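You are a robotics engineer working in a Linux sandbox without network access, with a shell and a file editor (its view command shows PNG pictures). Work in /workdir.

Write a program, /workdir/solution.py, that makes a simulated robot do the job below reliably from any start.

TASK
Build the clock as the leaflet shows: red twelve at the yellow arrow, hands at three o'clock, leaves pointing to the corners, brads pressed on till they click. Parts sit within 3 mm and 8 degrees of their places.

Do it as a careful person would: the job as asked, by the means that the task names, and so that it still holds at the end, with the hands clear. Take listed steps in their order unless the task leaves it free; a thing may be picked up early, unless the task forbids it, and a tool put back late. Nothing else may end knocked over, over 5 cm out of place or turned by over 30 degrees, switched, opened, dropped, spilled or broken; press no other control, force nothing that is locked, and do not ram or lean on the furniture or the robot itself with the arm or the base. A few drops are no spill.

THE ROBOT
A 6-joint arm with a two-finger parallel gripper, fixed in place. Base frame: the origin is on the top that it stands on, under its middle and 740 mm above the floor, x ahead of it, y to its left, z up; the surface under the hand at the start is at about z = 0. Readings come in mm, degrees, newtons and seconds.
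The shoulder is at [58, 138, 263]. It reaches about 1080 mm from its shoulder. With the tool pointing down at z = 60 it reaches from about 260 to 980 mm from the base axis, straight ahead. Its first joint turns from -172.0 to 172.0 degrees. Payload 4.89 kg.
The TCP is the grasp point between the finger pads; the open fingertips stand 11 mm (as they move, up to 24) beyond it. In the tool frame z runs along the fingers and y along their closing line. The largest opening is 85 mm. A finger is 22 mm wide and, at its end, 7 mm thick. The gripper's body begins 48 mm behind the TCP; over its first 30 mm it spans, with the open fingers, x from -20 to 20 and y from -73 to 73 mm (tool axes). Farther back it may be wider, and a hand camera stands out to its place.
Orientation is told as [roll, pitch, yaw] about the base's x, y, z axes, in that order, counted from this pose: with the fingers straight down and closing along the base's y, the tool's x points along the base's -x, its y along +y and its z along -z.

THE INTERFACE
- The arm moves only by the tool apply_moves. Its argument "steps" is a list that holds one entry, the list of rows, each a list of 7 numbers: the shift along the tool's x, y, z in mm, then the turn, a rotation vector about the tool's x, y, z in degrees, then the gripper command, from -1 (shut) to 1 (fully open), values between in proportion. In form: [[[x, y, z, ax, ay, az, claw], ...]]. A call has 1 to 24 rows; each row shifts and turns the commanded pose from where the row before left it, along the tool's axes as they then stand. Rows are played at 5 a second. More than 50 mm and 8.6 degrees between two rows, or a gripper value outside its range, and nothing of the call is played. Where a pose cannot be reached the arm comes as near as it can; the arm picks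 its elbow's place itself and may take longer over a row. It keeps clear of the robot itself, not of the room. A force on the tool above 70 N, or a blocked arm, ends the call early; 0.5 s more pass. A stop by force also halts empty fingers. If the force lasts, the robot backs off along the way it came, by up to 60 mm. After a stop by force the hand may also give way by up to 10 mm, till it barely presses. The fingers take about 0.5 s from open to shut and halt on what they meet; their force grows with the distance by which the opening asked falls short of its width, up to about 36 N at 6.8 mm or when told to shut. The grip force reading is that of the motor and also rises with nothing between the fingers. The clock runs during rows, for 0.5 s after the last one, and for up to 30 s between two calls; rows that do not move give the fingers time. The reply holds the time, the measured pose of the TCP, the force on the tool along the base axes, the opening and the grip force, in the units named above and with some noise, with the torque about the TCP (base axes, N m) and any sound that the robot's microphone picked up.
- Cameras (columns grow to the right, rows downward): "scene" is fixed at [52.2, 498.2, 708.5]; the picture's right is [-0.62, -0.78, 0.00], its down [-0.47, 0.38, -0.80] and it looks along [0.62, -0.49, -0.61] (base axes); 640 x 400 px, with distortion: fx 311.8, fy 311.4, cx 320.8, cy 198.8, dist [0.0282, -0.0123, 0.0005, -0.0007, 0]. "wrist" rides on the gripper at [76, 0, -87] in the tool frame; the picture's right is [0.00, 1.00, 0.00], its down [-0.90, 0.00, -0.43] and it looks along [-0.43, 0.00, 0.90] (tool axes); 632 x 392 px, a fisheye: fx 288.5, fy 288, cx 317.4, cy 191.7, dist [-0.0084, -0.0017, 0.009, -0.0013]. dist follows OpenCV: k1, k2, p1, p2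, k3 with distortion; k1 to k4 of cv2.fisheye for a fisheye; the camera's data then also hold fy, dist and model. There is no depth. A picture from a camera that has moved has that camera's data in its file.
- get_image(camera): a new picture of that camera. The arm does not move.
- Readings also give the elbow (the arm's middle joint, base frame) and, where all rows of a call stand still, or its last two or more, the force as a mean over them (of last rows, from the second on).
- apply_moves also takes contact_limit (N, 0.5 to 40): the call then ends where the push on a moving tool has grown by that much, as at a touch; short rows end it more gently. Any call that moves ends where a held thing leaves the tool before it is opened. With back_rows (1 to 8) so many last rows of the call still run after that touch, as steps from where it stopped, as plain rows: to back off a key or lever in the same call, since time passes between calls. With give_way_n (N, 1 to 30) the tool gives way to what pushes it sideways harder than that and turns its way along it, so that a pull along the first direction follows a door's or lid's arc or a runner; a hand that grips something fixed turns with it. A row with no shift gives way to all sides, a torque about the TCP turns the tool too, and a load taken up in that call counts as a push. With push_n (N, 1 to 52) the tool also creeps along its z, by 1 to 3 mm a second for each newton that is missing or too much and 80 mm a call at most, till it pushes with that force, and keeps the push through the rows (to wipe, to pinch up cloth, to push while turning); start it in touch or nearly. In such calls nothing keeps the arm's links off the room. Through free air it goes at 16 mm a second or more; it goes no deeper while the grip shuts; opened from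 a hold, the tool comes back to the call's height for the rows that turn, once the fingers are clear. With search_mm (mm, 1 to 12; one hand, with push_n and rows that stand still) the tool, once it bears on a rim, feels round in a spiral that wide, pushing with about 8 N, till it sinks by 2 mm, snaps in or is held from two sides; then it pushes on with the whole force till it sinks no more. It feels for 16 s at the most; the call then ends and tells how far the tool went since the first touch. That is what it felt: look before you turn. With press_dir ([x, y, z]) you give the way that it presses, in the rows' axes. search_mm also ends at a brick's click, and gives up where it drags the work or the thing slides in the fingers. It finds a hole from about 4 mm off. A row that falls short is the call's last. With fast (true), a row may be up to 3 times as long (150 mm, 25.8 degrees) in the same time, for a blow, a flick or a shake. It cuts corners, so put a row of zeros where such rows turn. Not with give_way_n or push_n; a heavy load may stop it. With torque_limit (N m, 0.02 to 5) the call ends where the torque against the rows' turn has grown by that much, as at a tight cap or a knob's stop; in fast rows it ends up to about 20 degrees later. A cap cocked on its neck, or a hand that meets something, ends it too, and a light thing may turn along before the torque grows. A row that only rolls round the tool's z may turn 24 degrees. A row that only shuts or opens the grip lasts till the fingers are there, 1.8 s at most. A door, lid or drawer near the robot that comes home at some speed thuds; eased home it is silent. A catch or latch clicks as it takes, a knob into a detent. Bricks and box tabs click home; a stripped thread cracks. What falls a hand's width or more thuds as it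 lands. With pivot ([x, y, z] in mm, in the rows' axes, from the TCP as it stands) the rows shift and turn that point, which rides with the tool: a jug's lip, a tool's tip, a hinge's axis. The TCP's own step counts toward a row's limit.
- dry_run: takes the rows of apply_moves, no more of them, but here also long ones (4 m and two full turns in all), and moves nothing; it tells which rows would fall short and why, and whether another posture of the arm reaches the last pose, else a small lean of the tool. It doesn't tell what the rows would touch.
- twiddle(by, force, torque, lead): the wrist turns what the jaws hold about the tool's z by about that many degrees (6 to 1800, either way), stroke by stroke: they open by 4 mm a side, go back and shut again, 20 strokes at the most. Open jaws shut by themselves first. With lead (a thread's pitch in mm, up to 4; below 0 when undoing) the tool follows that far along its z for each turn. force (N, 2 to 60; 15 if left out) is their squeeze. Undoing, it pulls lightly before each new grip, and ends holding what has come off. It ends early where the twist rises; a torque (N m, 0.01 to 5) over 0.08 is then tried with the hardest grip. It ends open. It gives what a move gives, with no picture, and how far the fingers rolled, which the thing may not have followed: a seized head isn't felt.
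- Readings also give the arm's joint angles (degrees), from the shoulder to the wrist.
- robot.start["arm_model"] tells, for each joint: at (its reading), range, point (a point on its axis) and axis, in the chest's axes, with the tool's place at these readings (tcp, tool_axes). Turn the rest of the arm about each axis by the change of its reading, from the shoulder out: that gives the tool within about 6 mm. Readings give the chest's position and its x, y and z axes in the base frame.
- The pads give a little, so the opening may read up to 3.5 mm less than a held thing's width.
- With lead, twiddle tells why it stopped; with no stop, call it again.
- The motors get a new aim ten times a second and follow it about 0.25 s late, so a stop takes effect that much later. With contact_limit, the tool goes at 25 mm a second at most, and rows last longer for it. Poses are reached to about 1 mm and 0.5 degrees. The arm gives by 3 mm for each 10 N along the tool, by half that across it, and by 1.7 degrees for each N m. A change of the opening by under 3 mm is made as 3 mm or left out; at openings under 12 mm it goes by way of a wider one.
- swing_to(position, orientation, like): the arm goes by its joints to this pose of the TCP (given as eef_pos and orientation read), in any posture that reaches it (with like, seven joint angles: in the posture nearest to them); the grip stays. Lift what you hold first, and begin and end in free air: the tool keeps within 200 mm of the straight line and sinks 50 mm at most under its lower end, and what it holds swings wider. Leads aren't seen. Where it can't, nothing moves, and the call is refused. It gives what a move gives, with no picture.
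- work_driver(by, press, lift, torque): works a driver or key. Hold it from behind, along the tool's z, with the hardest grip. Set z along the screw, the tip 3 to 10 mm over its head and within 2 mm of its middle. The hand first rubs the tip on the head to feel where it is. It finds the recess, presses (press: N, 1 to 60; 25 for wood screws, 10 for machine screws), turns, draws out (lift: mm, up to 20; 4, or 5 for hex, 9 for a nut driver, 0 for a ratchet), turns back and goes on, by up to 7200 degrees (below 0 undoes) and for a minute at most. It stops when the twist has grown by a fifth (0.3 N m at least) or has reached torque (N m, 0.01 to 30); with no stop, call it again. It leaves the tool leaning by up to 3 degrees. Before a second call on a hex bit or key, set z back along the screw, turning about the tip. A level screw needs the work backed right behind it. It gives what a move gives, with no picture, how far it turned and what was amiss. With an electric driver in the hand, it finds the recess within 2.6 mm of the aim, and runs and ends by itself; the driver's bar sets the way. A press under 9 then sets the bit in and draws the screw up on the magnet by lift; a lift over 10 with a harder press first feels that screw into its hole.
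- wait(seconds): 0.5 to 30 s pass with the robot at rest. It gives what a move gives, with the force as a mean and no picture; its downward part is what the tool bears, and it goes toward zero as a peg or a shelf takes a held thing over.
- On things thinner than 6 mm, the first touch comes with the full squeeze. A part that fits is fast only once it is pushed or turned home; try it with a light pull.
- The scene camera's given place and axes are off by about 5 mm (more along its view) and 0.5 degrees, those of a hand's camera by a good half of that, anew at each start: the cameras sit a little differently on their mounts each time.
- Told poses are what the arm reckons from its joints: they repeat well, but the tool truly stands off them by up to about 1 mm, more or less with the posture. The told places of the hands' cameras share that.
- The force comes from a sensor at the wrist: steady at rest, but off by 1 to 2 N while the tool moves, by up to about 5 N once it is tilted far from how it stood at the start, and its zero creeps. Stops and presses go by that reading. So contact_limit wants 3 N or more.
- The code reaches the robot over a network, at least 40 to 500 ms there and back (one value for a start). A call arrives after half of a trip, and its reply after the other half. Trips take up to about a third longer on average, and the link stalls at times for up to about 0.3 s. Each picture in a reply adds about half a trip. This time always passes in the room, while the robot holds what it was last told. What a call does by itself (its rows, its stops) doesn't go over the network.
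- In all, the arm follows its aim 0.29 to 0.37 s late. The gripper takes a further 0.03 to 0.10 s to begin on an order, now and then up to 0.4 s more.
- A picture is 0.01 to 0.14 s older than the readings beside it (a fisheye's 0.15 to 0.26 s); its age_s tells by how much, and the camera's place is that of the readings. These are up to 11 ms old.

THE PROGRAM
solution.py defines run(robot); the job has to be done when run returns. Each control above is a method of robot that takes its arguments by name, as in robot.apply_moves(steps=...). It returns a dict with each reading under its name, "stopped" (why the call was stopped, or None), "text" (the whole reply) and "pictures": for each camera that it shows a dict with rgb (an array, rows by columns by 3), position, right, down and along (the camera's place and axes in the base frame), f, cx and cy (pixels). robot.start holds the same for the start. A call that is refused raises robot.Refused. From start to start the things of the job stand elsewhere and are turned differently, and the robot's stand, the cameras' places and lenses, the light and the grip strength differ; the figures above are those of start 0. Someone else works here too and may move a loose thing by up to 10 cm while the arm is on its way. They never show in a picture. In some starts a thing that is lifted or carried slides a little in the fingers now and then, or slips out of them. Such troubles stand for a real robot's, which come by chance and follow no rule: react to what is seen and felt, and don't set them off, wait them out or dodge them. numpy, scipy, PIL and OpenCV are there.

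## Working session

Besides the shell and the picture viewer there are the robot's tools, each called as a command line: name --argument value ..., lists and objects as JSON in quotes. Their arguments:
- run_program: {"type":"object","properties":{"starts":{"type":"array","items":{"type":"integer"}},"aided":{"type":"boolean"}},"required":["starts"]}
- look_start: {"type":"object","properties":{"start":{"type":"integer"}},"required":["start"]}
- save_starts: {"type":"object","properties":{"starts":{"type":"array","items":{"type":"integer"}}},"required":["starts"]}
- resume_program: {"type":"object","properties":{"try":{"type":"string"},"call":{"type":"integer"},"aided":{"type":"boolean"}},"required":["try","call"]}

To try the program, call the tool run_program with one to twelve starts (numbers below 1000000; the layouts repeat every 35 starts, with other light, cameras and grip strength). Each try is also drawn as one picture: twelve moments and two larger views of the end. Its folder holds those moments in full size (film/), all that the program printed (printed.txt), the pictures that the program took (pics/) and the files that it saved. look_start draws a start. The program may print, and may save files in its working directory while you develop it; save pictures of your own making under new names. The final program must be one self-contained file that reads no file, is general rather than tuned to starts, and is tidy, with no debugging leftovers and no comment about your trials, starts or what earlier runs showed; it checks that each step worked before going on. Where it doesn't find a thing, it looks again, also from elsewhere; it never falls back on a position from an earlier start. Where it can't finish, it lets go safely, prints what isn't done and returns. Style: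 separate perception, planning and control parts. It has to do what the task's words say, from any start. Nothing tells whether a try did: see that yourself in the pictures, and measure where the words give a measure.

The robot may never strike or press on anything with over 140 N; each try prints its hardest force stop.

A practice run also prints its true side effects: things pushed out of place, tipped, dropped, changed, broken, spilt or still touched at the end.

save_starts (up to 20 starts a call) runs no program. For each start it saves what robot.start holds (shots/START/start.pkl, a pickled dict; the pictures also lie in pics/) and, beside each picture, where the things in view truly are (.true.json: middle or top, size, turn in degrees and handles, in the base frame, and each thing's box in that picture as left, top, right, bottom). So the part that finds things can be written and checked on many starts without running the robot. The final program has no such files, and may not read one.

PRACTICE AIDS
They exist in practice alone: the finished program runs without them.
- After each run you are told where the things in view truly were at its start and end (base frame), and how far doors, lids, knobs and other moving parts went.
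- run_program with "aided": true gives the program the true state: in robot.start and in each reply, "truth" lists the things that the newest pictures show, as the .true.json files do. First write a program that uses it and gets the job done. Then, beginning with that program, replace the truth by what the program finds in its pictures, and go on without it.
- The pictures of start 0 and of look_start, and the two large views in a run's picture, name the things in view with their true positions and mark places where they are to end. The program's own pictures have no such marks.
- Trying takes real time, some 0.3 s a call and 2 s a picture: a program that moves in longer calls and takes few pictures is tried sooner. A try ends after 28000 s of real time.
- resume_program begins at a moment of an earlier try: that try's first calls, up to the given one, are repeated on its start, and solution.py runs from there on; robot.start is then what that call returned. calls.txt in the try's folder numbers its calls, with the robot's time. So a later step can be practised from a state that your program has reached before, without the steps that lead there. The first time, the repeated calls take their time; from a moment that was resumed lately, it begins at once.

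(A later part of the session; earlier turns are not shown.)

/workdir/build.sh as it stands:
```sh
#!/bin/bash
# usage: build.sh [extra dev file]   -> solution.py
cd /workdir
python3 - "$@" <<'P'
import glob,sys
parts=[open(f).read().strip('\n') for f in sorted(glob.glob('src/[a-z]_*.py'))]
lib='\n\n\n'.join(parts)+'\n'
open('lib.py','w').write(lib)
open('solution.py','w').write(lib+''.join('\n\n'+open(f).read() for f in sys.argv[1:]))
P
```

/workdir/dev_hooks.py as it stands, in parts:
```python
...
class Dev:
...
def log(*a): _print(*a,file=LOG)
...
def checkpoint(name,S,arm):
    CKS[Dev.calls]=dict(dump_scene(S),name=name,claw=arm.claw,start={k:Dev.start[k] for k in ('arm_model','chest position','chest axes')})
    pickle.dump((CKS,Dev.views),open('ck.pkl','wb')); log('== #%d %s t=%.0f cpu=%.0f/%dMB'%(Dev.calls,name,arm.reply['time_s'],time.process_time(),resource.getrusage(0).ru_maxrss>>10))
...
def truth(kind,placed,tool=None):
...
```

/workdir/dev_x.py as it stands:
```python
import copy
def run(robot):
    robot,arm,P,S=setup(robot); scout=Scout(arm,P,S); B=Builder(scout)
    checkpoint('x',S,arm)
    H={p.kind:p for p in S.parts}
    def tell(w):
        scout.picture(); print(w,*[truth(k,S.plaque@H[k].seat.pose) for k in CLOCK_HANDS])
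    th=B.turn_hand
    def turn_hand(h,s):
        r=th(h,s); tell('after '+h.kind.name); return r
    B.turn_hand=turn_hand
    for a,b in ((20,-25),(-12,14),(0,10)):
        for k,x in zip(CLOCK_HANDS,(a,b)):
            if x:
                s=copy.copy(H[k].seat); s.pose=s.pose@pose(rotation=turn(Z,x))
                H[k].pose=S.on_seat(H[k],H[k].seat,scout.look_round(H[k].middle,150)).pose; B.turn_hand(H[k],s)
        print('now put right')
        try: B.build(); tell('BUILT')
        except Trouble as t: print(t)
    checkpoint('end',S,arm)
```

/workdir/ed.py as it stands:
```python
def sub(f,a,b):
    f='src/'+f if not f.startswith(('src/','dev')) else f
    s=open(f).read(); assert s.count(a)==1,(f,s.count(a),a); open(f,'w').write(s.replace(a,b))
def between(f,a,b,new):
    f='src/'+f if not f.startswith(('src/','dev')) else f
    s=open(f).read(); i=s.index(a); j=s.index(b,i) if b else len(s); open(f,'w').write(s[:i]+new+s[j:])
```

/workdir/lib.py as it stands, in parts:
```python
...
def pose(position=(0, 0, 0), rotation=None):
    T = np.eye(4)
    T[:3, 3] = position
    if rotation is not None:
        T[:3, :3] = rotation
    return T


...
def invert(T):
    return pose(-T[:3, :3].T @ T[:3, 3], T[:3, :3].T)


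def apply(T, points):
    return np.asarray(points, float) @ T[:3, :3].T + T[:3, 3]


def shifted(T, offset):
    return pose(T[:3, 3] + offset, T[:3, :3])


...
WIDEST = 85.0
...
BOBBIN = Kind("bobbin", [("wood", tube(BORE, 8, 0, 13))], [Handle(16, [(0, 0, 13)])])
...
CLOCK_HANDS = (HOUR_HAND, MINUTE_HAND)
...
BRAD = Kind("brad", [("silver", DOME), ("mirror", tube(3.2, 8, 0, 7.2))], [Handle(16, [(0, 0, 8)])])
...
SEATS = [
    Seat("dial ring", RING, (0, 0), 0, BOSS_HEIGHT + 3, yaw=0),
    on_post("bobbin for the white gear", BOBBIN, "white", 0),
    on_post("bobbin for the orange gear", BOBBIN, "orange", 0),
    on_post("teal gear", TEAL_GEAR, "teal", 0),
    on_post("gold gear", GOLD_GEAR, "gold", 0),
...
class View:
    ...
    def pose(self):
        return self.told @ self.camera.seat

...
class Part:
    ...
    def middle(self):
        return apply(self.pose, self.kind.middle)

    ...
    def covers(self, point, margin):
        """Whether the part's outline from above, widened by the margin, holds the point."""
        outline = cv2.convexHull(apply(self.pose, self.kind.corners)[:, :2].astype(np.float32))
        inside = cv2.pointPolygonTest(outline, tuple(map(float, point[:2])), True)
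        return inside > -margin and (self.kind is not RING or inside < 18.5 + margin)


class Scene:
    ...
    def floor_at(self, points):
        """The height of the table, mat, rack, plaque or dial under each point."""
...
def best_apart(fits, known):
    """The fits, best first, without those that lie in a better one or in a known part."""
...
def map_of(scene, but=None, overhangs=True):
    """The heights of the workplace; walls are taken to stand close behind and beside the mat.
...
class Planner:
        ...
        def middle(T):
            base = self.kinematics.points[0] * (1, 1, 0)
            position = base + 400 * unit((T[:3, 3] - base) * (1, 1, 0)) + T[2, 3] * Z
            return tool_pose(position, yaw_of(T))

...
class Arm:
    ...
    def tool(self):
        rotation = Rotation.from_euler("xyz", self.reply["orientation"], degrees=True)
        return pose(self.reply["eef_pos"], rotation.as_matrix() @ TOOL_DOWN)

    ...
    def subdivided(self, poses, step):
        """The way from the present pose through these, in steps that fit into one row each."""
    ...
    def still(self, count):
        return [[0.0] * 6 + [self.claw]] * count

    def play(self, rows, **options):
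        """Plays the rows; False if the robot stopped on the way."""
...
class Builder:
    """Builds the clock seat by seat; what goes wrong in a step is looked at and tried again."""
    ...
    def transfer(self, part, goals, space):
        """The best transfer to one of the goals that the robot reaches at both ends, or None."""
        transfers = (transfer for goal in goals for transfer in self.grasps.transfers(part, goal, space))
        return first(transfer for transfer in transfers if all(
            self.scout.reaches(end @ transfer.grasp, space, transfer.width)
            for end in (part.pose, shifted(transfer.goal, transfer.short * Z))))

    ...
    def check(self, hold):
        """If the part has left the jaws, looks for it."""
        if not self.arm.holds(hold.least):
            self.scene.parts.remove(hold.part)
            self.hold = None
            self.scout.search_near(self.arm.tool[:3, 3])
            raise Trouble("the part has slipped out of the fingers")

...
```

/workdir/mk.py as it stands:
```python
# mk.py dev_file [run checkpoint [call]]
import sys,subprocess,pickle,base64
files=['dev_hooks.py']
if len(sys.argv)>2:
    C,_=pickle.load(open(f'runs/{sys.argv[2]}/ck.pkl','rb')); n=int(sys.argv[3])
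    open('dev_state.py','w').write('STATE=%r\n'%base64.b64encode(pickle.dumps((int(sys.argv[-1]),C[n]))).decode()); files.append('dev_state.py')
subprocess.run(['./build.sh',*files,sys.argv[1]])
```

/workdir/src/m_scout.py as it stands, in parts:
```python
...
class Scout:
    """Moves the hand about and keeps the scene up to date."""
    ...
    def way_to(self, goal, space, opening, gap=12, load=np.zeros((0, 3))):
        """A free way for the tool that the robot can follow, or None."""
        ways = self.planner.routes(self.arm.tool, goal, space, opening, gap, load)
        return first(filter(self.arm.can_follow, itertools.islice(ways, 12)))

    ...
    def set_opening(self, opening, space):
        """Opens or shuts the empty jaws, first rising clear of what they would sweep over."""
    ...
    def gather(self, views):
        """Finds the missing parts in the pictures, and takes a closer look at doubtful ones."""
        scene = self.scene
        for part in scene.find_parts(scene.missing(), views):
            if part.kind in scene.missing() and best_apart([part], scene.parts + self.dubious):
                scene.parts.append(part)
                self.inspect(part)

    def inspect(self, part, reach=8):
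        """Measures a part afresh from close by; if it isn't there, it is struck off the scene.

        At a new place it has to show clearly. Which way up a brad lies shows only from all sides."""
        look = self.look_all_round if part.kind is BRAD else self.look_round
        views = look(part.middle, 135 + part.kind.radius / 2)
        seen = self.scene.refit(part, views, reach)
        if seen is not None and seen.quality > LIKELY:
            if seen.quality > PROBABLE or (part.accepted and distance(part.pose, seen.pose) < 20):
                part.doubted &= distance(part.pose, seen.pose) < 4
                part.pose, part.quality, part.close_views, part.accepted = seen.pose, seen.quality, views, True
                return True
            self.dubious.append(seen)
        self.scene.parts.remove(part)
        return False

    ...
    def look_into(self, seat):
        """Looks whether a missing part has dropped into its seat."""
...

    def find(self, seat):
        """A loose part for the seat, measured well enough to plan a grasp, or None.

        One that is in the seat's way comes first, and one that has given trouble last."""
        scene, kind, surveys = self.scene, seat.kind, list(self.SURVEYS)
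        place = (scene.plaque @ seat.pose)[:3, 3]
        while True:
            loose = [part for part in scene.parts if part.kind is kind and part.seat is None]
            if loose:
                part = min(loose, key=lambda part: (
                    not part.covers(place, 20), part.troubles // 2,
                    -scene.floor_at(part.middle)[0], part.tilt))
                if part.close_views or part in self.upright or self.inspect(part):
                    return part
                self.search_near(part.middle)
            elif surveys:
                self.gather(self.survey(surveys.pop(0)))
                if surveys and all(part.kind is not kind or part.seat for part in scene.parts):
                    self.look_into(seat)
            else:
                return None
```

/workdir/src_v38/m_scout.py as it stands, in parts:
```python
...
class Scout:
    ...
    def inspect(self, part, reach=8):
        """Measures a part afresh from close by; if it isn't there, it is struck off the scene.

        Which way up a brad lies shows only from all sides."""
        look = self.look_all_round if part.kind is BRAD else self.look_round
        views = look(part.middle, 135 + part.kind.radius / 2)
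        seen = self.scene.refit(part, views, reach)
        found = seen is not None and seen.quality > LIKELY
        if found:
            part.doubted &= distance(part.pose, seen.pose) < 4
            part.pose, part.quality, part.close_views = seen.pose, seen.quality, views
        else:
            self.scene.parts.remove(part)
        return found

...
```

```bash
cd /workdir && cat > e1.py <<'EOF'
from ed import *
between('m_scout.py','    def find(self, seat):',None,'''    def searches(self, seat):
        """Looks for a missing part in one way after the other, and yields before and after each."""
        scene = self.scene
        yield
        yield self.gather(self.survey(self.SURVEYS[0]))
        yield self.look_into(seat)
        for side in (-70, 70):
            yield self.search_near(apply(scene.plaque, side * X))
        yield self.gather(self.survey(self.SURVEYS[1]))
        for part in best_apart([part for part in self.dubious if part.kind is seat.kind], scene.parts):
            self.dubious.remove(part)
            part.accepted = True
            yield scene.parts.append(part)

    def find(self, seat):
        """A loose part for the seat, measured well enough to plan a grasp, or None.

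        One that is in the seat's way comes first, and one that has given trouble last."""
        scene, place = self.scene, (self.scene.plaque @ seat.pose)[:3, 3]
        for _ in self.searches(seat):
            for _ in range(8):
                loose = [part for part in scene.parts if part.kind is seat.kind and part.seat is None]
                if not loose:
                    break
                part = min(loose, key=lambda part: (not part.covers(place, 20), part.troubles // 2,
                                                    -scene.floor_at(part.middle)[0], part.tilt))
                if part.close_views or part in self.upright or self.inspect(part):
                    part.accepted = True
                    return part
                self.search_near(part.middle)
        return None
''')
sub('m_scout.py','part.pose, part.quality, part.close_views, part.accepted = seen.pose, seen.quality, views, True','part.pose, part.quality, part.close_views = seen.pose, seen.quality, views')
EOF
PYTHONPATH=. python3 e1.py && ./build.sh && cat > dev_slip.py <<'EOF'
# slips on purpose, for practice only
SLIPS={}
def wanted_slips(kind): return 4 if kind in CLOCK_HANDS else 2 if kind is BOBBIN else 3 if kind is BRAD else 1
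_assemble=Builder.assemble
def assemble(self,hold,seat,transfer):
    k=seat.kind; S,arm=self.scene,self.arm
    if SLIPS.get(k,0)<wanted_slips(k):
        SLIPS[k]=SLIPS.get(k,0)+1; rng=np.random.default_rng(Dev.calls+int(S.plaque[0,3]))
        goal=shifted(transfer.goal,max(seat.entry+10,62-seat.pose[2,3])*Z)@hold.grasp
        way=self.scout.way_to(goal,map_of(S,hold.part),arm.opening,9,apply(invert(hold.grasp),k.corners))
        if way is not None:
            rows=arm.rows(arm.subdivided(way,arm.STEP)); n=int(rng.uniform(.25,1.05)*len(rows)); rows=(rows+arm.still(4))[:n+3]
            for r in rows[n:]: r[6]=float(np.clip(2*(hold.width+14)/WIDEST-1,-1,1))
            for i in range(0,len(rows),24): arm.reply=arm.robot.apply_moves(steps=[rows[i:i+24]])
            arm.set_opening(hold.width+14); arm.set_opening(0); log('DROPPED',k.name,arm.tool[:3,3],n,len(rows))
            self.check(hold)
    return _assemble(self,hold,seat,transfer)
Builder.assemble=assemble
_inspect=Scout.inspect
def inspect(self,part,reach=8):
    m=part.middle; n=len(self.dubious); r=_inspect(self,part,reach)
    log('    inspect',Dev.calls,part.kind.name,m.round(),r,*((part.middle.round(),'tilt %.0f q %.2f'%(part.tilt,part.quality),truth(part.kind,part.pose)) if r else ['dubious %s %.2f %s'%(d.middle.round(),d.quality,truth(d.kind,d.pose)) for d in self.dubious[n:]] or [truth(part.kind,part.pose)]))
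    return r
Scout.inspect=inspect
_survey=Scout.survey
def survey(self,spots):
    log('    SURVEY',Dev.calls,len(spots)); return _survey(self,spots)
Scout.survey=survey
_search=Scout.search_near
def search_near(self,p):
    self.arm.play(self.arm.still(1)); checkpoint('search',self.scene,self.arm); return _search(self,p)
Scout.search_near=search_near
Builder.TRIES=24
_vacant=Builder.vacant
Builder.vacant=lambda self:[s for s in _vacant(self) if SEATS.index(s)<LAST]
LAST=10
Builder.audit=lambda self:[]
EOF
cat dev_slip.py dev_run.py > dev_x.py && python3 mk.py dev_x.py && python3 -c "import solution"
```

```text
(no output)
```

run_program --starts '[325,332,334,329]' --aided true

```text
start 325: the program ran to its end; ended at 1637 s after 981 calls; force stops 0; side effects: none; picture: runs/061_start325/film.png
truly, at the start (base frame, mm): clock plaque middle [450.0, -275.0, 35.0], turned -180.0 degrees; cream dial ring middle [215.0, -285.0, 12.0], turned -140.0 degrees; short hour hand middle [654.0, -245.0, 13.0], turned -90.0 degrees; long minute hand middle [748.0, -245.0, 12.0], turned -90.0 degrees; gold gear middle [650.0, -415.0, 14.0], turned -180.0 degrees; teal gear middle [673.0, -283.0, 14.0], turned -175.0 degrees; orange gear middle [879.0, -446.0, 12.0], turned 35.0 degrees; wooden bobbin middle [777.0, -343.0, 15.0], turned 58.0 degrees; white gear middle [798.0, -271.0, 14.0], turned 106.0 degrees; wooden bobbin middle [718.0, -507.0, 7.0], turned -41.0 degrees; red cast flower middle [203.0, -490.0, 13.0], turned 123.0 degrees; yellow cast flower middle [66.0, -527.0, 16.0], turned 153.0 degrees; red cast flower middle [32.0, -509.0, 16.0], turned -76.0 degrees; blue cast flower middle [339.0, -436.0, 24.0], turned -22.0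 degrees; green leaf sprig middle [86.0, -259.0, 26.0], turned 90.0 degrees; green leaf sprig middle [105.0, -532.0, 14.0], turned -70.0 degrees
truly, at the end (base frame, mm): clock plaque middle [443.0, -290.0, 35.0], turned 174.0 degrees; cream dial ring middle [442.0, -290.0, 32.0], turned 172.0 degrees; short hour hand middle [654.0, -245.0, 13.0], turned -90.0 degrees; long minute hand middle [748.0, -245.0, 12.0], turned -90.0 degrees; gold gear middle [650.0, -415.0, 14.0], turned 180.0 degrees; teal gear middle [673.0, -283.0, 14.0], turned -175.0 degrees; orange gear middle [879.0, -446.0, 12.0], turned 35.0 degrees; wooden bobbin middle [539.0, -403.0, 15.0], turned 84.0 degrees; white gear middle [798.0, -271.0, 14.0], turned 106.0 degrees; wooden bobbin middle [490.0, -363.0, 35.0], turned -58.0 degrees; red cast flower middle [203.0, -490.0, 13.0], turned 122.0 degrees; blue cast flower middle [230.0, -302.0, 18.0], turned -90.0 degrees; green leaf sprig middle [105.0, -532.0, 14.0], turned -70.0 degrees; silver brad middle [583.0, -379.0, 14.0], turned -130.0 degrees; silver brad middle [691.0, -169.0, 14.0], turned -98.0 degrees; silver brad middle [490.0, -398.0, 14.0], turned -20.0 degrees
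dial ring: the part has slipped out of the fingers
bobbin for the white gear: the part does not seem to lie as it did
bobbin for the white gear: the part has slipped out of the fingers
bobbin for the white gear: there is no way to grip the part
bobbin for the white gear: the part does not seem to lie as it did
bobbin for the white gear: the part has slipped out of the fingers
bobbin for the orange gear: there is no way to grip the part
bobbin for the orange gear: there is no way to grip the part
bobbin for the orange gear: there is no way to grip the part
bobbin for the orange gear: there is no way to grip the part
bobbin for the orange gear: there is no way to grip the part
bobbin for the orange gear: there is no way to grip the part
bobbin for the orange gear: there is no way to grip the part
bobbin for the orange gear: there is no way to grip the part
bobbin for the orange gear: there is no way to grip the part
bobbin for the orange gear: there is no way to grip the part
bobbin for the orange gear: there is no way to grip the part
bobbin for the orange gear: there is no way to grip the part
bobbin for the orange gear: there is no way to grip the part
bobbin for the orange gear: there is no way to grip the part
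bobbin for the orange gear: there is no way to grip the part
bobbin for the orange gear: there is no way to grip the part
bobbin for the orange gear: there is no way to grip the part
bobbin for the orange gear: there is no way to grip the part
bobbin for the orange gear: there is no way to grip the part
bobbin for the orange gear: there is no way to grip the part
bobbin for the orange gear: there is no way to grip the part
bobbin for the orange gear: there is no way to grip the part
bobbin for the orange gear: there is no way to grip the part
FAILED the bobbin for the orange gear could not be put in place

start 332: the program ran to its end; ended at 3335 s after 1573 calls; force stops 0; side effects: none; picture: runs/061_start332/film.png
truly, at the start (base frame, mm): clock plaque middle [442.0, 53.0, 35.0], turned -135.0 degrees; cream dial ring middle [283.0, -120.0, 12.0], turned -95.0 degrees; short hour hand middle [565.0, 218.0, 13.0], turned -45.0 degrees; long minute hand middle [631.0, 285.0, 12.0], turned -45.0 degrees; gold gear middle [682.0, 95.0, 14.0], turned -135.0 degrees; teal gear middle [598.0, 202.0, 14.0], turned -166.0 degrees; orange gear middle [686.0, 242.0, 14.0], turned 135.0 degrees; wooden bobbin middle [713.0, 318.0, 15.0], turned 73.0 degrees; white gear middle [825.0, 105.0, 6.0], turned -96.0 degrees; wooden bobbin middle [762.0, 136.0, 15.0], turned -55.0 degrees; red cast flower middle [348.0, -345.0, 16.0], turned -112.0 degrees; yellow cast flower middle [310.0, -410.0, 16.0], turned 30.0 degrees; red cast flower middle [251.0, -356.0, 16.0], turned 114.0 degrees; blue cast flower middle [435.0, -166.0, 28.0], turned -135.0 degrees; green leaf sprig middle [173.0, -193.0, 26.0], turned 135.0 degrees; green leaf sprig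 middle [195.0, -289.0, 9.0], turned -40.0 degrees
truly, at the end (base frame, mm): clock plaque middle [440.0, 52.0, 35.0], turned -135.0 degrees; cream dial ring middle [439.0, 52.0, 32.0], turned -132.0 degrees; short hour hand middle [431.0, 43.0, 43.0], turned 135.0 degrees; long minute hand middle [500.0, 37.0, 40.0], turned 149.0 degrees; gold gear middle [545.0, 83.0, 34.0], turned -133.0 degrees; teal gear middle [466.0, 160.0, 34.0], turned -178.0 degrees; orange gear middle [501.0, 116.0, 47.0], turned 127.0 degrees; wooden bobbin middle [500.0, 115.0, 35.0], turned 110.0 degrees; white gear middle [528.0, 41.0, 47.0], turned 33.0 degrees; wooden bobbin middle [528.0, 41.0, 35.0], turned -127.0 degrees; red cast flower middle [348.0, -345.0, 16.0], turned -112.0 degrees; yellow cast flower middle [310.0, -410.0, 16.0], turned 30.0 degrees; red cast flower middle [251.0, -356.0, 16.0], turned 114.0 degrees; blue cast flower middle [435.0, -166.0, 28.0], turned -135.0 degrees; green leaf sprig middle [173.0, -193.0, 26.0], turned 135.0 degrees; green leaf sprig middle [195.0, -289.0, 9.0], turned -40.0 degrees
dial ring: the part has slipped out of the fingers
bobbin for the white gear: the part has slipped out of the fingers
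bobbin for the white gear: the part has slipped out of the fingers
teal gear: the part has slipped out of the fingers
gold gear: the part has slipped out of the fingers
white gear: the part has slipped out of the fingers
orange gear: the part has slipped out of the fingers
hour hand: the part has slipped out of the fingers
hour hand: the part does not seem to lie as it did
hour hand: the part has slipped out of the fingers
hour hand: the part has slipped out of the fingers
hour hand: the part does not seem to lie as it did
hour hand: the part has slipped out of the fingers
minute hand: the part has slipped out of the fingers
minute hand: the part has slipped out of the fingers
minute hand: the part does not seem to lie as it did
minute hand: the part has slipped out of the fingers
minute hand: there is no way to grip the part
minute hand: there is no way to grip the part
minute hand: there is no way to grip the part
minute hand: there is no way to grip the part
minute hand: there is no way to grip the part
minute hand: there is no way to grip the part
minute hand: there is no way to grip the part
minute hand: there is no way to grip the part
minute hand: there is no way to grip the part
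minute hand: there is no way to grip the part
minute hand: there is no way to grip the part
minute hand: there is no way to grip the part
minute hand: there is no way to grip the part
minute hand: there is no way to grip the part
minute hand: there is no way to grip the part
minute hand: there is no way to grip the part
minute hand: there is no way to grip the part
minute hand: there is no way to grip the part
minute hand: there is no way to grip the part
minute hand: there is no way to grip the part
FAILED the minute hand could not be put in place

start 334: the program ran to its end; ended at 1087 s after 822 calls; force stops 0; side effects: none; picture: runs/061_start334/film.png
truly, at the start (base frame, mm): clock plaque middle [513.0, 124.0, 35.0], turned -135.0 degrees; cream dial ring middle [354.0, -49.0, 12.0], turned -95.0 degrees; short hour hand middle [635.0, 289.0, 13.0], turned -45.0 degrees; long minute hand middle [702.0, 356.0, 12.0], turned -45.0 degrees; gold gear middle [753.0, 166.0, 14.0], turned -135.0 degrees; teal gear middle [689.0, 230.0, 14.0], turned -135.0 degrees; orange gear middle [867.0, 372.0, 13.0], turned 166.0 degrees; wooden bobbin middle [844.0, 214.0, 15.0], turned 143.0 degrees; white gear middle [735.0, 339.0, 14.0], turned 180.0 degrees; wooden bobbin middle [796.0, 262.0, 15.0], turned -28.0 degrees; red cast flower middle [457.0, -240.0, 16.0], turned 131.0 degrees; yellow cast flower middle [357.0, -244.0, 28.0], turned -135.0 degrees; red cast flower middle [355.0, -321.0, 16.0], turned -25.0 degrees; blue cast flower middle [536.0, -76.0, 19.0], turned 135.0 degrees; green leaf sprig middle [244.0, -122.0, 26.0], turned 135.0 degrees; green leaf sprig middle [294.0, -172.0, 26.0], turned 135.0 degrees
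truly, at the end (base frame, mm): clock plaque middle [513.0, 123.0, 35.0], turned -135.0 degrees; cream dial ring middle [513.0, 122.0, 32.0], turned -135.0 degrees; short hour hand middle [635.0, 289.0, 13.0], turned -45.0 degrees; long minute hand middle [702.0, 356.0, 12.0], turned -45.0 degrees; gold gear middle [753.0, 166.0, 14.0], turned -135.0 degrees; teal gear middle [689.0, 230.0, 14.0], turned -135.0 degrees; orange gear middle [867.0, 372.0, 13.0], turned 166.0 degrees; wooden bobbin middle [601.0, 113.0, 35.0], turned 178.0 degrees; white gear middle [735.0, 339.0, 14.0], turned 180.0 degrees; wooden bobbin middle [601.0, 112.0, 48.0], turned 22.0 degrees; red cast flower middle [457.0, -240.0, 16.0], turned 131.0 degrees; yellow cast flower middle [357.0, -244.0, 28.0], turned -135.0 degrees; red cast flower middle [355.0, -321.0, 16.0], turned -25.0 degrees; blue cast flower middle [540.0, -83.0, 19.0], turned 141.0 degrees; green leaf sprig middle [244.0, -122.0, 26.0], turned 135.0 degrees; green leaf sprig middle [294.0, -172.0, 26.0], turned 135.0 degrees
dial ring: the part has slipped out of the fingers
bobbin for the white gear: the part has slipped out of the fingers
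bobbin for the white gear: the part has slipped out of the fingers
FAILED the bobbin for the white gear could not be put in place

start 329: the program ran to its end; ended at 2151 s after 1222 calls; force stops 0; side effects: none; picture: runs/061_start329/film.png
truly, at the start (base frame, mm): clock plaque middle [442.0, 53.0, 35.0], turned -135.0 degrees; cream dial ring middle [283.0, -120.0, 12.0], turned -95.0 degrees; short hour hand middle [565.0, 218.0, 13.0], turned -45.0 degrees; long minute hand middle [631.0, 285.0, 12.0], turned -45.0 degrees; gold gear middle [667.0, 83.0, 14.0], turned -137.0 degrees; teal gear middle [624.0, 167.0, 14.0], turned 19.0 degrees; orange gear middle [892.0, 213.0, 11.0], turned -133.0 degrees; wooden bobbin middle [714.0, 113.0, 15.0], turned -101.0 degrees; white gear middle [768.0, 303.0, 14.0], turned 161.0 degrees; wooden bobbin middle [791.0, 133.0, 15.0], turned -104.0 degrees; red cast flower middle [254.0, -349.0, 24.0], turned 94.0 degrees; yellow cast flower middle [302.0, -392.0, 16.0], turned -59.0 degrees; red cast flower middle [197.0, -313.0, 16.0], turned 60.0 degrees; blue cast flower middle [464.0, -136.0, 18.0], turned 16.0 degrees; green leaf sprig middle [173.0, -193.0, 26.0], turned 135.0 degrees; green leaf sprig middle [263.0, -273.0, 22.0], turned 73.0 degrees
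truly, at the end (base frame, mm): clock plaque middle [442.0, 53.0, 35.0], turned -135.0 degrees; cream dial ring middle [442.0, 52.0, 32.0], turned -135.0 degrees; short hour hand middle [432.0, 43.0, 43.0], turned 135.0 degrees; long minute hand middle [458.0, 36.0, 51.0], turned -134.0 degrees; gold gear middle [548.0, 85.0, 34.0], turned -138.0 degrees; teal gear middle [467.0, 161.0, 34.0], turned 56.0 degrees; orange gear middle [502.0, 117.0, 47.0], turned -160.0 degrees; wooden bobbin middle [530.0, 44.0, 35.0], turned 112.0 degrees; white gear middle [530.0, 43.0, 47.0], turned 141.0 degrees; wooden bobbin middle [501.0, 117.0, 35.0], turned -111.0 degrees; red cast flower middle [197.0, -313.0, 16.0], turned 60.0 degrees; blue cast flower middle [464.0, -136.0, 18.0], turned 16.0 degrees; green leaf sprig middle [173.0, -193.0, 26.0], turned 135.0 degrees; silver brad middle [515.0, 194.0, 14.0], turned -171.0 degrees; silver brad middle [586.0, 51.0, 15.0], turned -120.0 degrees; silver brad middle [565.0, -36.0, 14.0], turned -135.0 degrees
dial ring: the part has slipped out of the fingers
bobbin for the white gear: the part has slipped out of the fingers
bobbin for the white gear: the part has slipped out of the fingers
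bobbin for the white gear: the part does not seem to lie as it did
teal gear: the part has slipped out of the fingers
gold gear: the part has slipped out of the fingers
white gear: the part has slipped out of the fingers
orange gear: the part has slipped out of the fingers
hour hand: the part has slipped out of the fingers
hour hand: the part does not seem to lie as it did
hour hand: the part has slipped out of the fingers
hour hand: there is no way to grip the part
hour hand: there is no way to grip the part
hour hand: the part has slipped out of the fingers
hour hand: the part has slipped out of the fingers
minute hand: the part has slipped out of the fingers
minute hand: the part does not seem to lie as it did
minute hand: there is no way to grip the part
minute hand: the part has slipped out of the fingers
minute hand: the part has slipped out of the fingers
minute hand: the part has slipped out of the fingers
brad of the teal gear: the part has slipped out of the fingers
brad of the teal gear: the part has slipped out of the fingers
brad of the teal gear: there is no way to grip the part
brad of the teal gear: there is no way to grip the part
brad of the teal gear: the part has slipped out of the fingers
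BUILT
```

```bash
cd /workdir; for r in 325 334; do echo "#### $r"; grep -vE "plaque|before|after |in hand|above|measure|dry" runs/061_start$r/log.txt | cut -c1-190 | head -75; done
```

```text
#### 325
    SURVEY 31 17
== #84 dial ring t=126 cpu=67/249MB
    88 take dial ring [ 215.09 -284.92    8.82] 0.0 w 20 5.5 tilt 0.0 0.13 tip [-26.    45.03   2.5 ] short 5.39
    95 grip 18.4 26.6 [-0.61 -0.07 -0.1 ]
DROPPED dial ring [ 416.2 -314.6  105.2] 3 6
== #101 search t=148 cpu=68/249MB
dial ring: the part has slipped out of the fingers
    inspect 115 dial ring [ 267. -283.   23.] True [ 268. -283.   23.] tilt 9 q 0.99 T:[ 0.2  0.1 -0.3] yaw-0.3 tilt 10/9
    119 take dial ring [ 268.45 -283.06   19.38] 9.4 w 20 5.5 tilt 9.4 0.13 tip [26.   45.03  2.5 ] short 5.38
    123 gap -0.29
    126 grip 19.2 26.7 [ 0.27 -0.17  0.09]
    135 height 6.17 5.47 [-0.1 -1.3 -0.3]
    138 on seat 1.12 [-1.6   2.81 -5.63] [ 0.36 -1.03 -2.01]
    145 on seat 0.99 [-0.46 -0.49 -1.36] [ 0.54  1.77 -1.97]
    145 seated T:[-0.1 -0.3  0.7] yaw-0.2 tilt 0/2 T:[-0.7 -0.7 -0.7] yaw-2.2 tilt 0/0
== #146 bobbin for the white gear t=208 cpu=73/249MB
    inspect 152 bobbin [ 777. -344.   15.] True [ 777. -344.   15.] tilt 180 q 1.60 T:[-0.1  0.9  0.1] yaw+0.0 tilt 0/180
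    156 take bobbin [ 777.11 -343.86   21.42] 180.0 w 16 5.5 tilt 0.0 0.13 tip [-0. -0. 11.] short 0.0
    inspect 167 bobbin [ 777. -344.   15.] True [ 696. -380.   15.] tilt 180 q 1.20 T:[ 0.6  0.5 -0.3] yaw+0.0 tilt 0/180
bobbin for the white gear: the part does not seem to lie as it did
    171 take bobbin [ 696.44 -379.5    21.82] 180.0 w 16 5.5 tilt 0.0 0.13 tip [ 0.  0. 11.] short 0.0
    175 gap 1.11
    179 grip 15.1 26.9 [-0.39 -0.1   0.44]
DROPPED bobbin [ 506.2 -345.3  116.2] 7 10
== #185 search t=256 cpu=77/266MB
bobbin for the white gear: the part has slipped out of the fingers
    inspect 198 bobbin [ 547. -382.   18.] False T:[ -8.3 -20.7  -2.6] yaw+0.0 tilt 90/83
== #199 search t=275 cpu=79/266MB
    inspect 211 bobbin [ 305. -432.   33.] True [ 298. -440.   20.] tilt 76 q 0.96 T:[240.5  36.7  -4.8] yaw+0.0 tilt 90/76
    215 take blue flower [ 338.66 -436.16   23.27] 0.0 w 35 5.5 tilt 18.0 36.0 tip [ 0.98 -0.98  7.72] short 0.0
    221 grip 35.2 21.4 [-0.1  -0.   -0.04]
    225 set down [ 228.87 -300.07   17.05] 53.9
    inspect 234 blue flower [ 226. -306.   22.] True [ 228. -307.   22.] tilt 56 q 1.12 T:[ 0.4  0.4 -0.9] yaw+0.0 tilt 55/56
    inspect 240 bobbin [ 298. -440.   20.] False T:[240.5  36.7  -4.8] yaw+0.0 tilt 90/76
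== #241 search t=340 cpu=89/352MB
bobbin for the white gear: there is no way to grip the part
    inspect 253 bobbin [ 219. -516.    9.] False T:none
== #254 search t=360 cpu=92/352MB
    inspect 267 bobbin [ 219. -418.   35.] True [ 150. -425.   30.] tilt 180 q 0.76 T:none
    271 take bobbin [ 149.99 -424.8    36.07] 180.0 w 16 5.5 tilt 0.0 0.13 tip [-0. -0.  9.] short 0.0
    inspect 282 bobbin [ 150. -425.   30.] False dubious [  79. -439.   33.] 0.63 T:none
== #283 search t=401 cpu=98/352MB
    inspect 295 bobbin [ 281. -411.   17.] False T:none
    inspect 302 bobbin [ 117. -532.    6.] False T:none
    inspect 309 bobbin [ 220. -485.   12.] False T:none
bobbin for the white gear: the part does not seem to lie as it did
    inspect 318 bobbin [ 718. -508.    8.] True [ 718. -507.    7.] tilt 180 q 1.28 T:[-0.2  0.3  0.3] yaw+0.0 tilt 0/180
    322 take bobbin [ 718.2  -507.27   13.21] 180.0 w 16 5.5 tilt 6.0 5.93 tip [ 0.26 -0.26  9.98] short 0.0
    327 gap 0.69
    329 grip 16.0 26.6 [-0.43 -0.35  0.37]
DROPPED bobbin [ 565.9 -388.9  105.2] 9 12
== #335 search t=500 cpu=110/352MB
    inspect 349 bobbin [ 677. -484.    9.] False T:[-63.3  56.9   6.3] yaw+0.0 tilt 0/45
bobbin for the white gear: the part has slipped out of the fingers
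    inspect 355 bobbin [ 614. -427.   15.] True [ 614. -427.   15.] tilt 180 q 1.62 T:[0.2 0.  0.2] yaw+0.0 tilt 0/180
    359 take bobbin [ 613.81 -427.01   21.29] 180.0 w 16 5.5 tilt 6.0 6.0 tip [ 4.2  -1.12  9.56] short 0.0
    363 gap 0.26
    367 grip 16.0 27.0 [-0.    0.31 -0.46]
    391 height 27.59 1.6 [ 0.4 -2.7 -0.1]
    392 height 2.29 1.6 [-2.4 -4.3  1.4]
    395 on seat 1.3 [-0.41  0.63 -0.54] [   0.     -0.   -153.24]
    395 seated T:[-0.2  0.7  0.3] yaw+0.0 tilt 0/0 T:[-0.6  1.3 -0.2] yaw+0.0 tilt 0/0
== #396 bobbin for the orange gear t=586 cpu=122/352MB
    SURVEY 396 17
    inspect 459 bobbin [ 539. -403.   16.] True [ 539. -403.   13.] tilt 97 q 0.96 T:[ 0.2 -0.1  2. ] yaw+0.0 tilt 90/97
    463 take brad [ 537.6  -427.12    9.38] 0.0 w 16 5.5 tilt 0.0 0.0 tip [0.  0.  0.5] short 0.3
    470 grip 15.6 26.9 [ 0.08  0.51 -0.16]
    474 set down [ 690.89 -170.3     7.9 ] 0.2
    inspect 490 brad [ 691. -170.   14.] True [ 691. -170.   15.] tilt 0 q 1.22 T:[ 0.4  1.1 -0.9] yaw+0.0 tilt 0/0
    inspect 497 bobbin [ 539. -403.   13.] True [ 539. -403.   16.] tilt 92 q 0.95 T:[-0.3 -0.2 -1.1] yaw+0.0 tilt 90/92
bobbin for the orange gear: there is no way to grip the part
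    inspect 504 bobbin [ 539. -403.   16.] False T:[-0.3 -0.2 -1.1] yaw+0.0 tilt 90/92
== #505 search t=762 cpu=154/352MB
    inspect 517 bobbin [ 540. -402.   15.] True [ 539. -403.   17.] tilt 84 q 1.17 T:[-0.5  0.5 -2.3] yaw+0.0 tilt 90/84
bobbin for the orange gear: there is no way to grip the part
#### 334
    SURVEY 31 17
== #84 dial ring t=119 cpu=67/246MB
    88 take dial ring [353.81 -49.49   8.35] 0.0 w 20 5.5 tilt 0.0 0.09 tip [-26.    45.03   2.5 ] short 5.33
    95 grip 18.9 43.7 [-0.21 -0.41 -0.6 ]
DROPPED dial ring [562.6 111.4 117.6] 7 10
== #101 search t=144 cpu=68/246MB
dial ring: the part has slipped out of the fingers
    inspect 116 dial ring [483.  89.  51.] True [483.  89.  51.] tilt 19 q 1.23 T:[-0.9  0.5  0.5] yaw-0.0 tilt 19/19
    120 take dial ring [483.85  89.42  47.7 ] 19.02 w 20 5.5 tilt 19.02 0.09 tip [26.   45.03  2.5 ] short 5.36
    125 gap -0.15
    128 grip 19.2 44.1 [0.23 0.43 0.21]
    137 height 6.0 5.49 [-0.3  0.2  1.8]
    140 on seat 1.1 [-2.1   0.04 -4.23] [0.69 0.51 1.02]
    140 seated T:[ 2.2 -0.6  4.6] yaw-1.1 tilt 0/1 T:[ 0.1 -0.5  0.4] yaw-0.1 tilt 0/0
== #141 bobbin for the white gear t=204 cpu=72/246MB
    inspect 150 bobbin [844. 214.  15.] True [844. 214.  14.] tilt 180 q 1.48 T:[-0.1  0.2  1.4] yaw+0.0 tilt 0/180
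    154 take bobbin [844.09 213.77  20.12] 180.0 w 16 5.5 tilt 0.0 0.09 tip [ 0.  0. 10.] short 0.0
    158 gap -0.86
    160 grip 15.7 44.1 [ 0.03  0.16 -0.02]
DROPPED bobbin [600.1 113.9 117.2] 10 13
== #166 search t=243 cpu=74/260MB
bobbin for the white gear: the part has slipped out of the fingers
    inspect 180 bobbin [796. 261.  14.] True [797. 261.  14.] tilt 180 q 1.32 T:[-0.6  0.8  1.3] yaw+0.0 tilt 0/180
    184 take bobbin [796.61 261.19  20.16] 180.0 w 16 5.5 tilt 0.0 0.09 tip [ 0. -0. 10.] short 0.0
    189 gap -0.83
    191 grip 16.1 43.7 [-0.35  0.57 -0.19]
DROPPED bobbin [629.6 134.6 111.3] 4 7
== #197 search t=291 cpu=78/260MB
bobbin for the white gear: the part has slipped out of the fingers
    inspect 211 bobbin [721. 203.  14.] True [721. 203.  14.] tilt 180 q 1.47 T:[-0.5  0.5  1.4] yaw+0.0 tilt 0/180
    215 take bobbin [721.46 202.54  20.1 ] 180.0 w 16 5.5 tilt 0.0 0.09 tip [ 0.  0. 10.] short 0.0
    220 gap -0.99
    222 grip 16.1 43.5 [-0.54 -0.22 -0.25]
    231 height 12.11 1.6 [0.4 0.1 1.6]
    234 on seat 1.33 [-0.7  -0.47 13.03] [ 0.1   0.01 85.89]
    241 on seat 1.32 [-0.38 -0.36 12.8 ] [ 0.1   0.01 85.95]
    241 seated T:[-0.4 -0.3  1.2] yaw+0.0 tilt 0/0 T:[-0.8  1.4  1. ] yaw+0.0 tilt 0/0
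    245 take bobbin [600.45 113.29  40.29] 0.0 w 16 5.5 tilt 0.0 0.09 tip [0. 0. 2.] short 0.0
    253 grip 15.7 43.9 [ 0.55 -0.36 -0.27]
    260 height 12.69 1.6 [0.  0.1 1. ]
    263 on seat 1.41 [-0.74  0.18 13.92] [ 0.1   0.01 90.01]
    270 on seat 1.33 [ 0.12  0.35 12.64] [ 0.1   0.01 90.02]
    270 seated T:[0.  0.5 1.4] yaw+0.0 tilt 0/0 T:[-0.9  0.8  1. ] yaw+0.0 tilt 0/0
    274 take bobbin [600.97 113.52  40.14] 0.0 w 16 5.5 tilt 0.0 0.09 tip [0. 0. 2.] short 0.0
    281 grip 15.7 44.3 [-0.58 -0.01 -0.12]
    288 height 12.64 1.6 [0.1 0.5 1.5]
    291 on seat 1.43 [-0.61  0.29 13.77] [ 0.1   0.01 90.02]
    298 on seat 1.29 [ 0.44  0.51 12.87] [ 0.1   0.01 90.05]
    298 seated T:[-0.2  0.3  1.1] yaw+0.0 tilt 0/0 T:[-0.7  0.8  1. ] yaw+0.0 tilt 0/0
    302 take bobbin [601.17 113.73  40.37] 0.0 w 16 5.5 tilt 0.0 0.09 tip [0. 0. 2.] short 0.0
    308 grip 15.7 43.6 [-0.51  0.16  0.21]
    314 height 12.87 1.6 [0.7 0.6 1.3]
    317 on seat 1.38 [-0.42 -0.52 14.24] [ 0.1   0.01 89.98]
    324 on seat 1.36 [ 0.59 -0.37 12.75] [ 0.1   0.01 90.05]
    324 seated T:[-0.3  0.2  1.3] yaw+0.0 tilt 0/0 T:[-0.8  0.8  1. ] yaw+0.0 tilt 0/0
    328 take bobbin [601.34 112.78  40.25] 0.0 w 16 5.5 tilt 0.0 0.09 tip [0. 0. 2.] short 0.0
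    335 grip 15.7 44.1 [ 0.38 -0.19  0.29]
    342 height 12.75 1.6 [0.9 0.1 0.9]
    345 on seat 1.28 [-0.63 -0.28 12.44] [ 0.1   0.01 90.02]
    352 on seat 1.28 [-0.7  -0.16 12.66] [ 0.1   0.01 90.07]
    352 seated T:[-0.3 -0.2  1.3] yaw+0.0 tilt 0/0 T:[-1.   0.6  1. ] yaw+0.0 tilt 0/0
    356 take bobbin [600.27 113.19  40.16] 0.0 w 16 5.5 tilt 0.0 0.09 tip [0. 0. 2.] short 0.0
    362 grip 15.7 43.6 [-0.42  0.38 -0.2 ]
    368 height 12.56 1.6 [0.7 0.3 1.5]
    371 on seat 1.32 [-0.82 -0.27 12.71] [ 0.1   0.01 89.98]
    378 on seat 1.32 [-0.55 -0.21 12.56] [ 0.1   0.01 90.03]
    378 seated T:[-0.3  0.   1.4] yaw+0.0 tilt 0/0 T:[-0.9  0.8  1. ] yaw+0.0 tilt 0/0
    382 take bobbin [600.3  112.99  40.06] 0.0 w 16 5.5 tilt 0.0 0.09 tip [0. 0. 2.] short 0.0
    388 grip 15.0 43.4 [ 0.26 -0.3  -0.2 ]
    396 height 12.37 1.6 [0.2 0.7 1.4]
    399 on seat 1.35 [-0.77 -0.36 13.68] [ 0.1   0.01 90.02]
    406 on seat 1.26 [ 0.11 -0.28 12.82] [ 0.1   0.01 90.05]
    406 seated T:[-0.9  0.3  1.2] yaw+0.0 tilt 0/0 T:[-0.8  1.   1. ] yaw+0.0 tilt 0/0
    410 take bobbin [600.86 112.69  40.31] 0.0 w 16 5.5 tilt 0.0 0.09 tip [0. 0. 2.] short 0.0
    417 grip 14.7 44.0 [-0.02 -0.16  0.35]
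```

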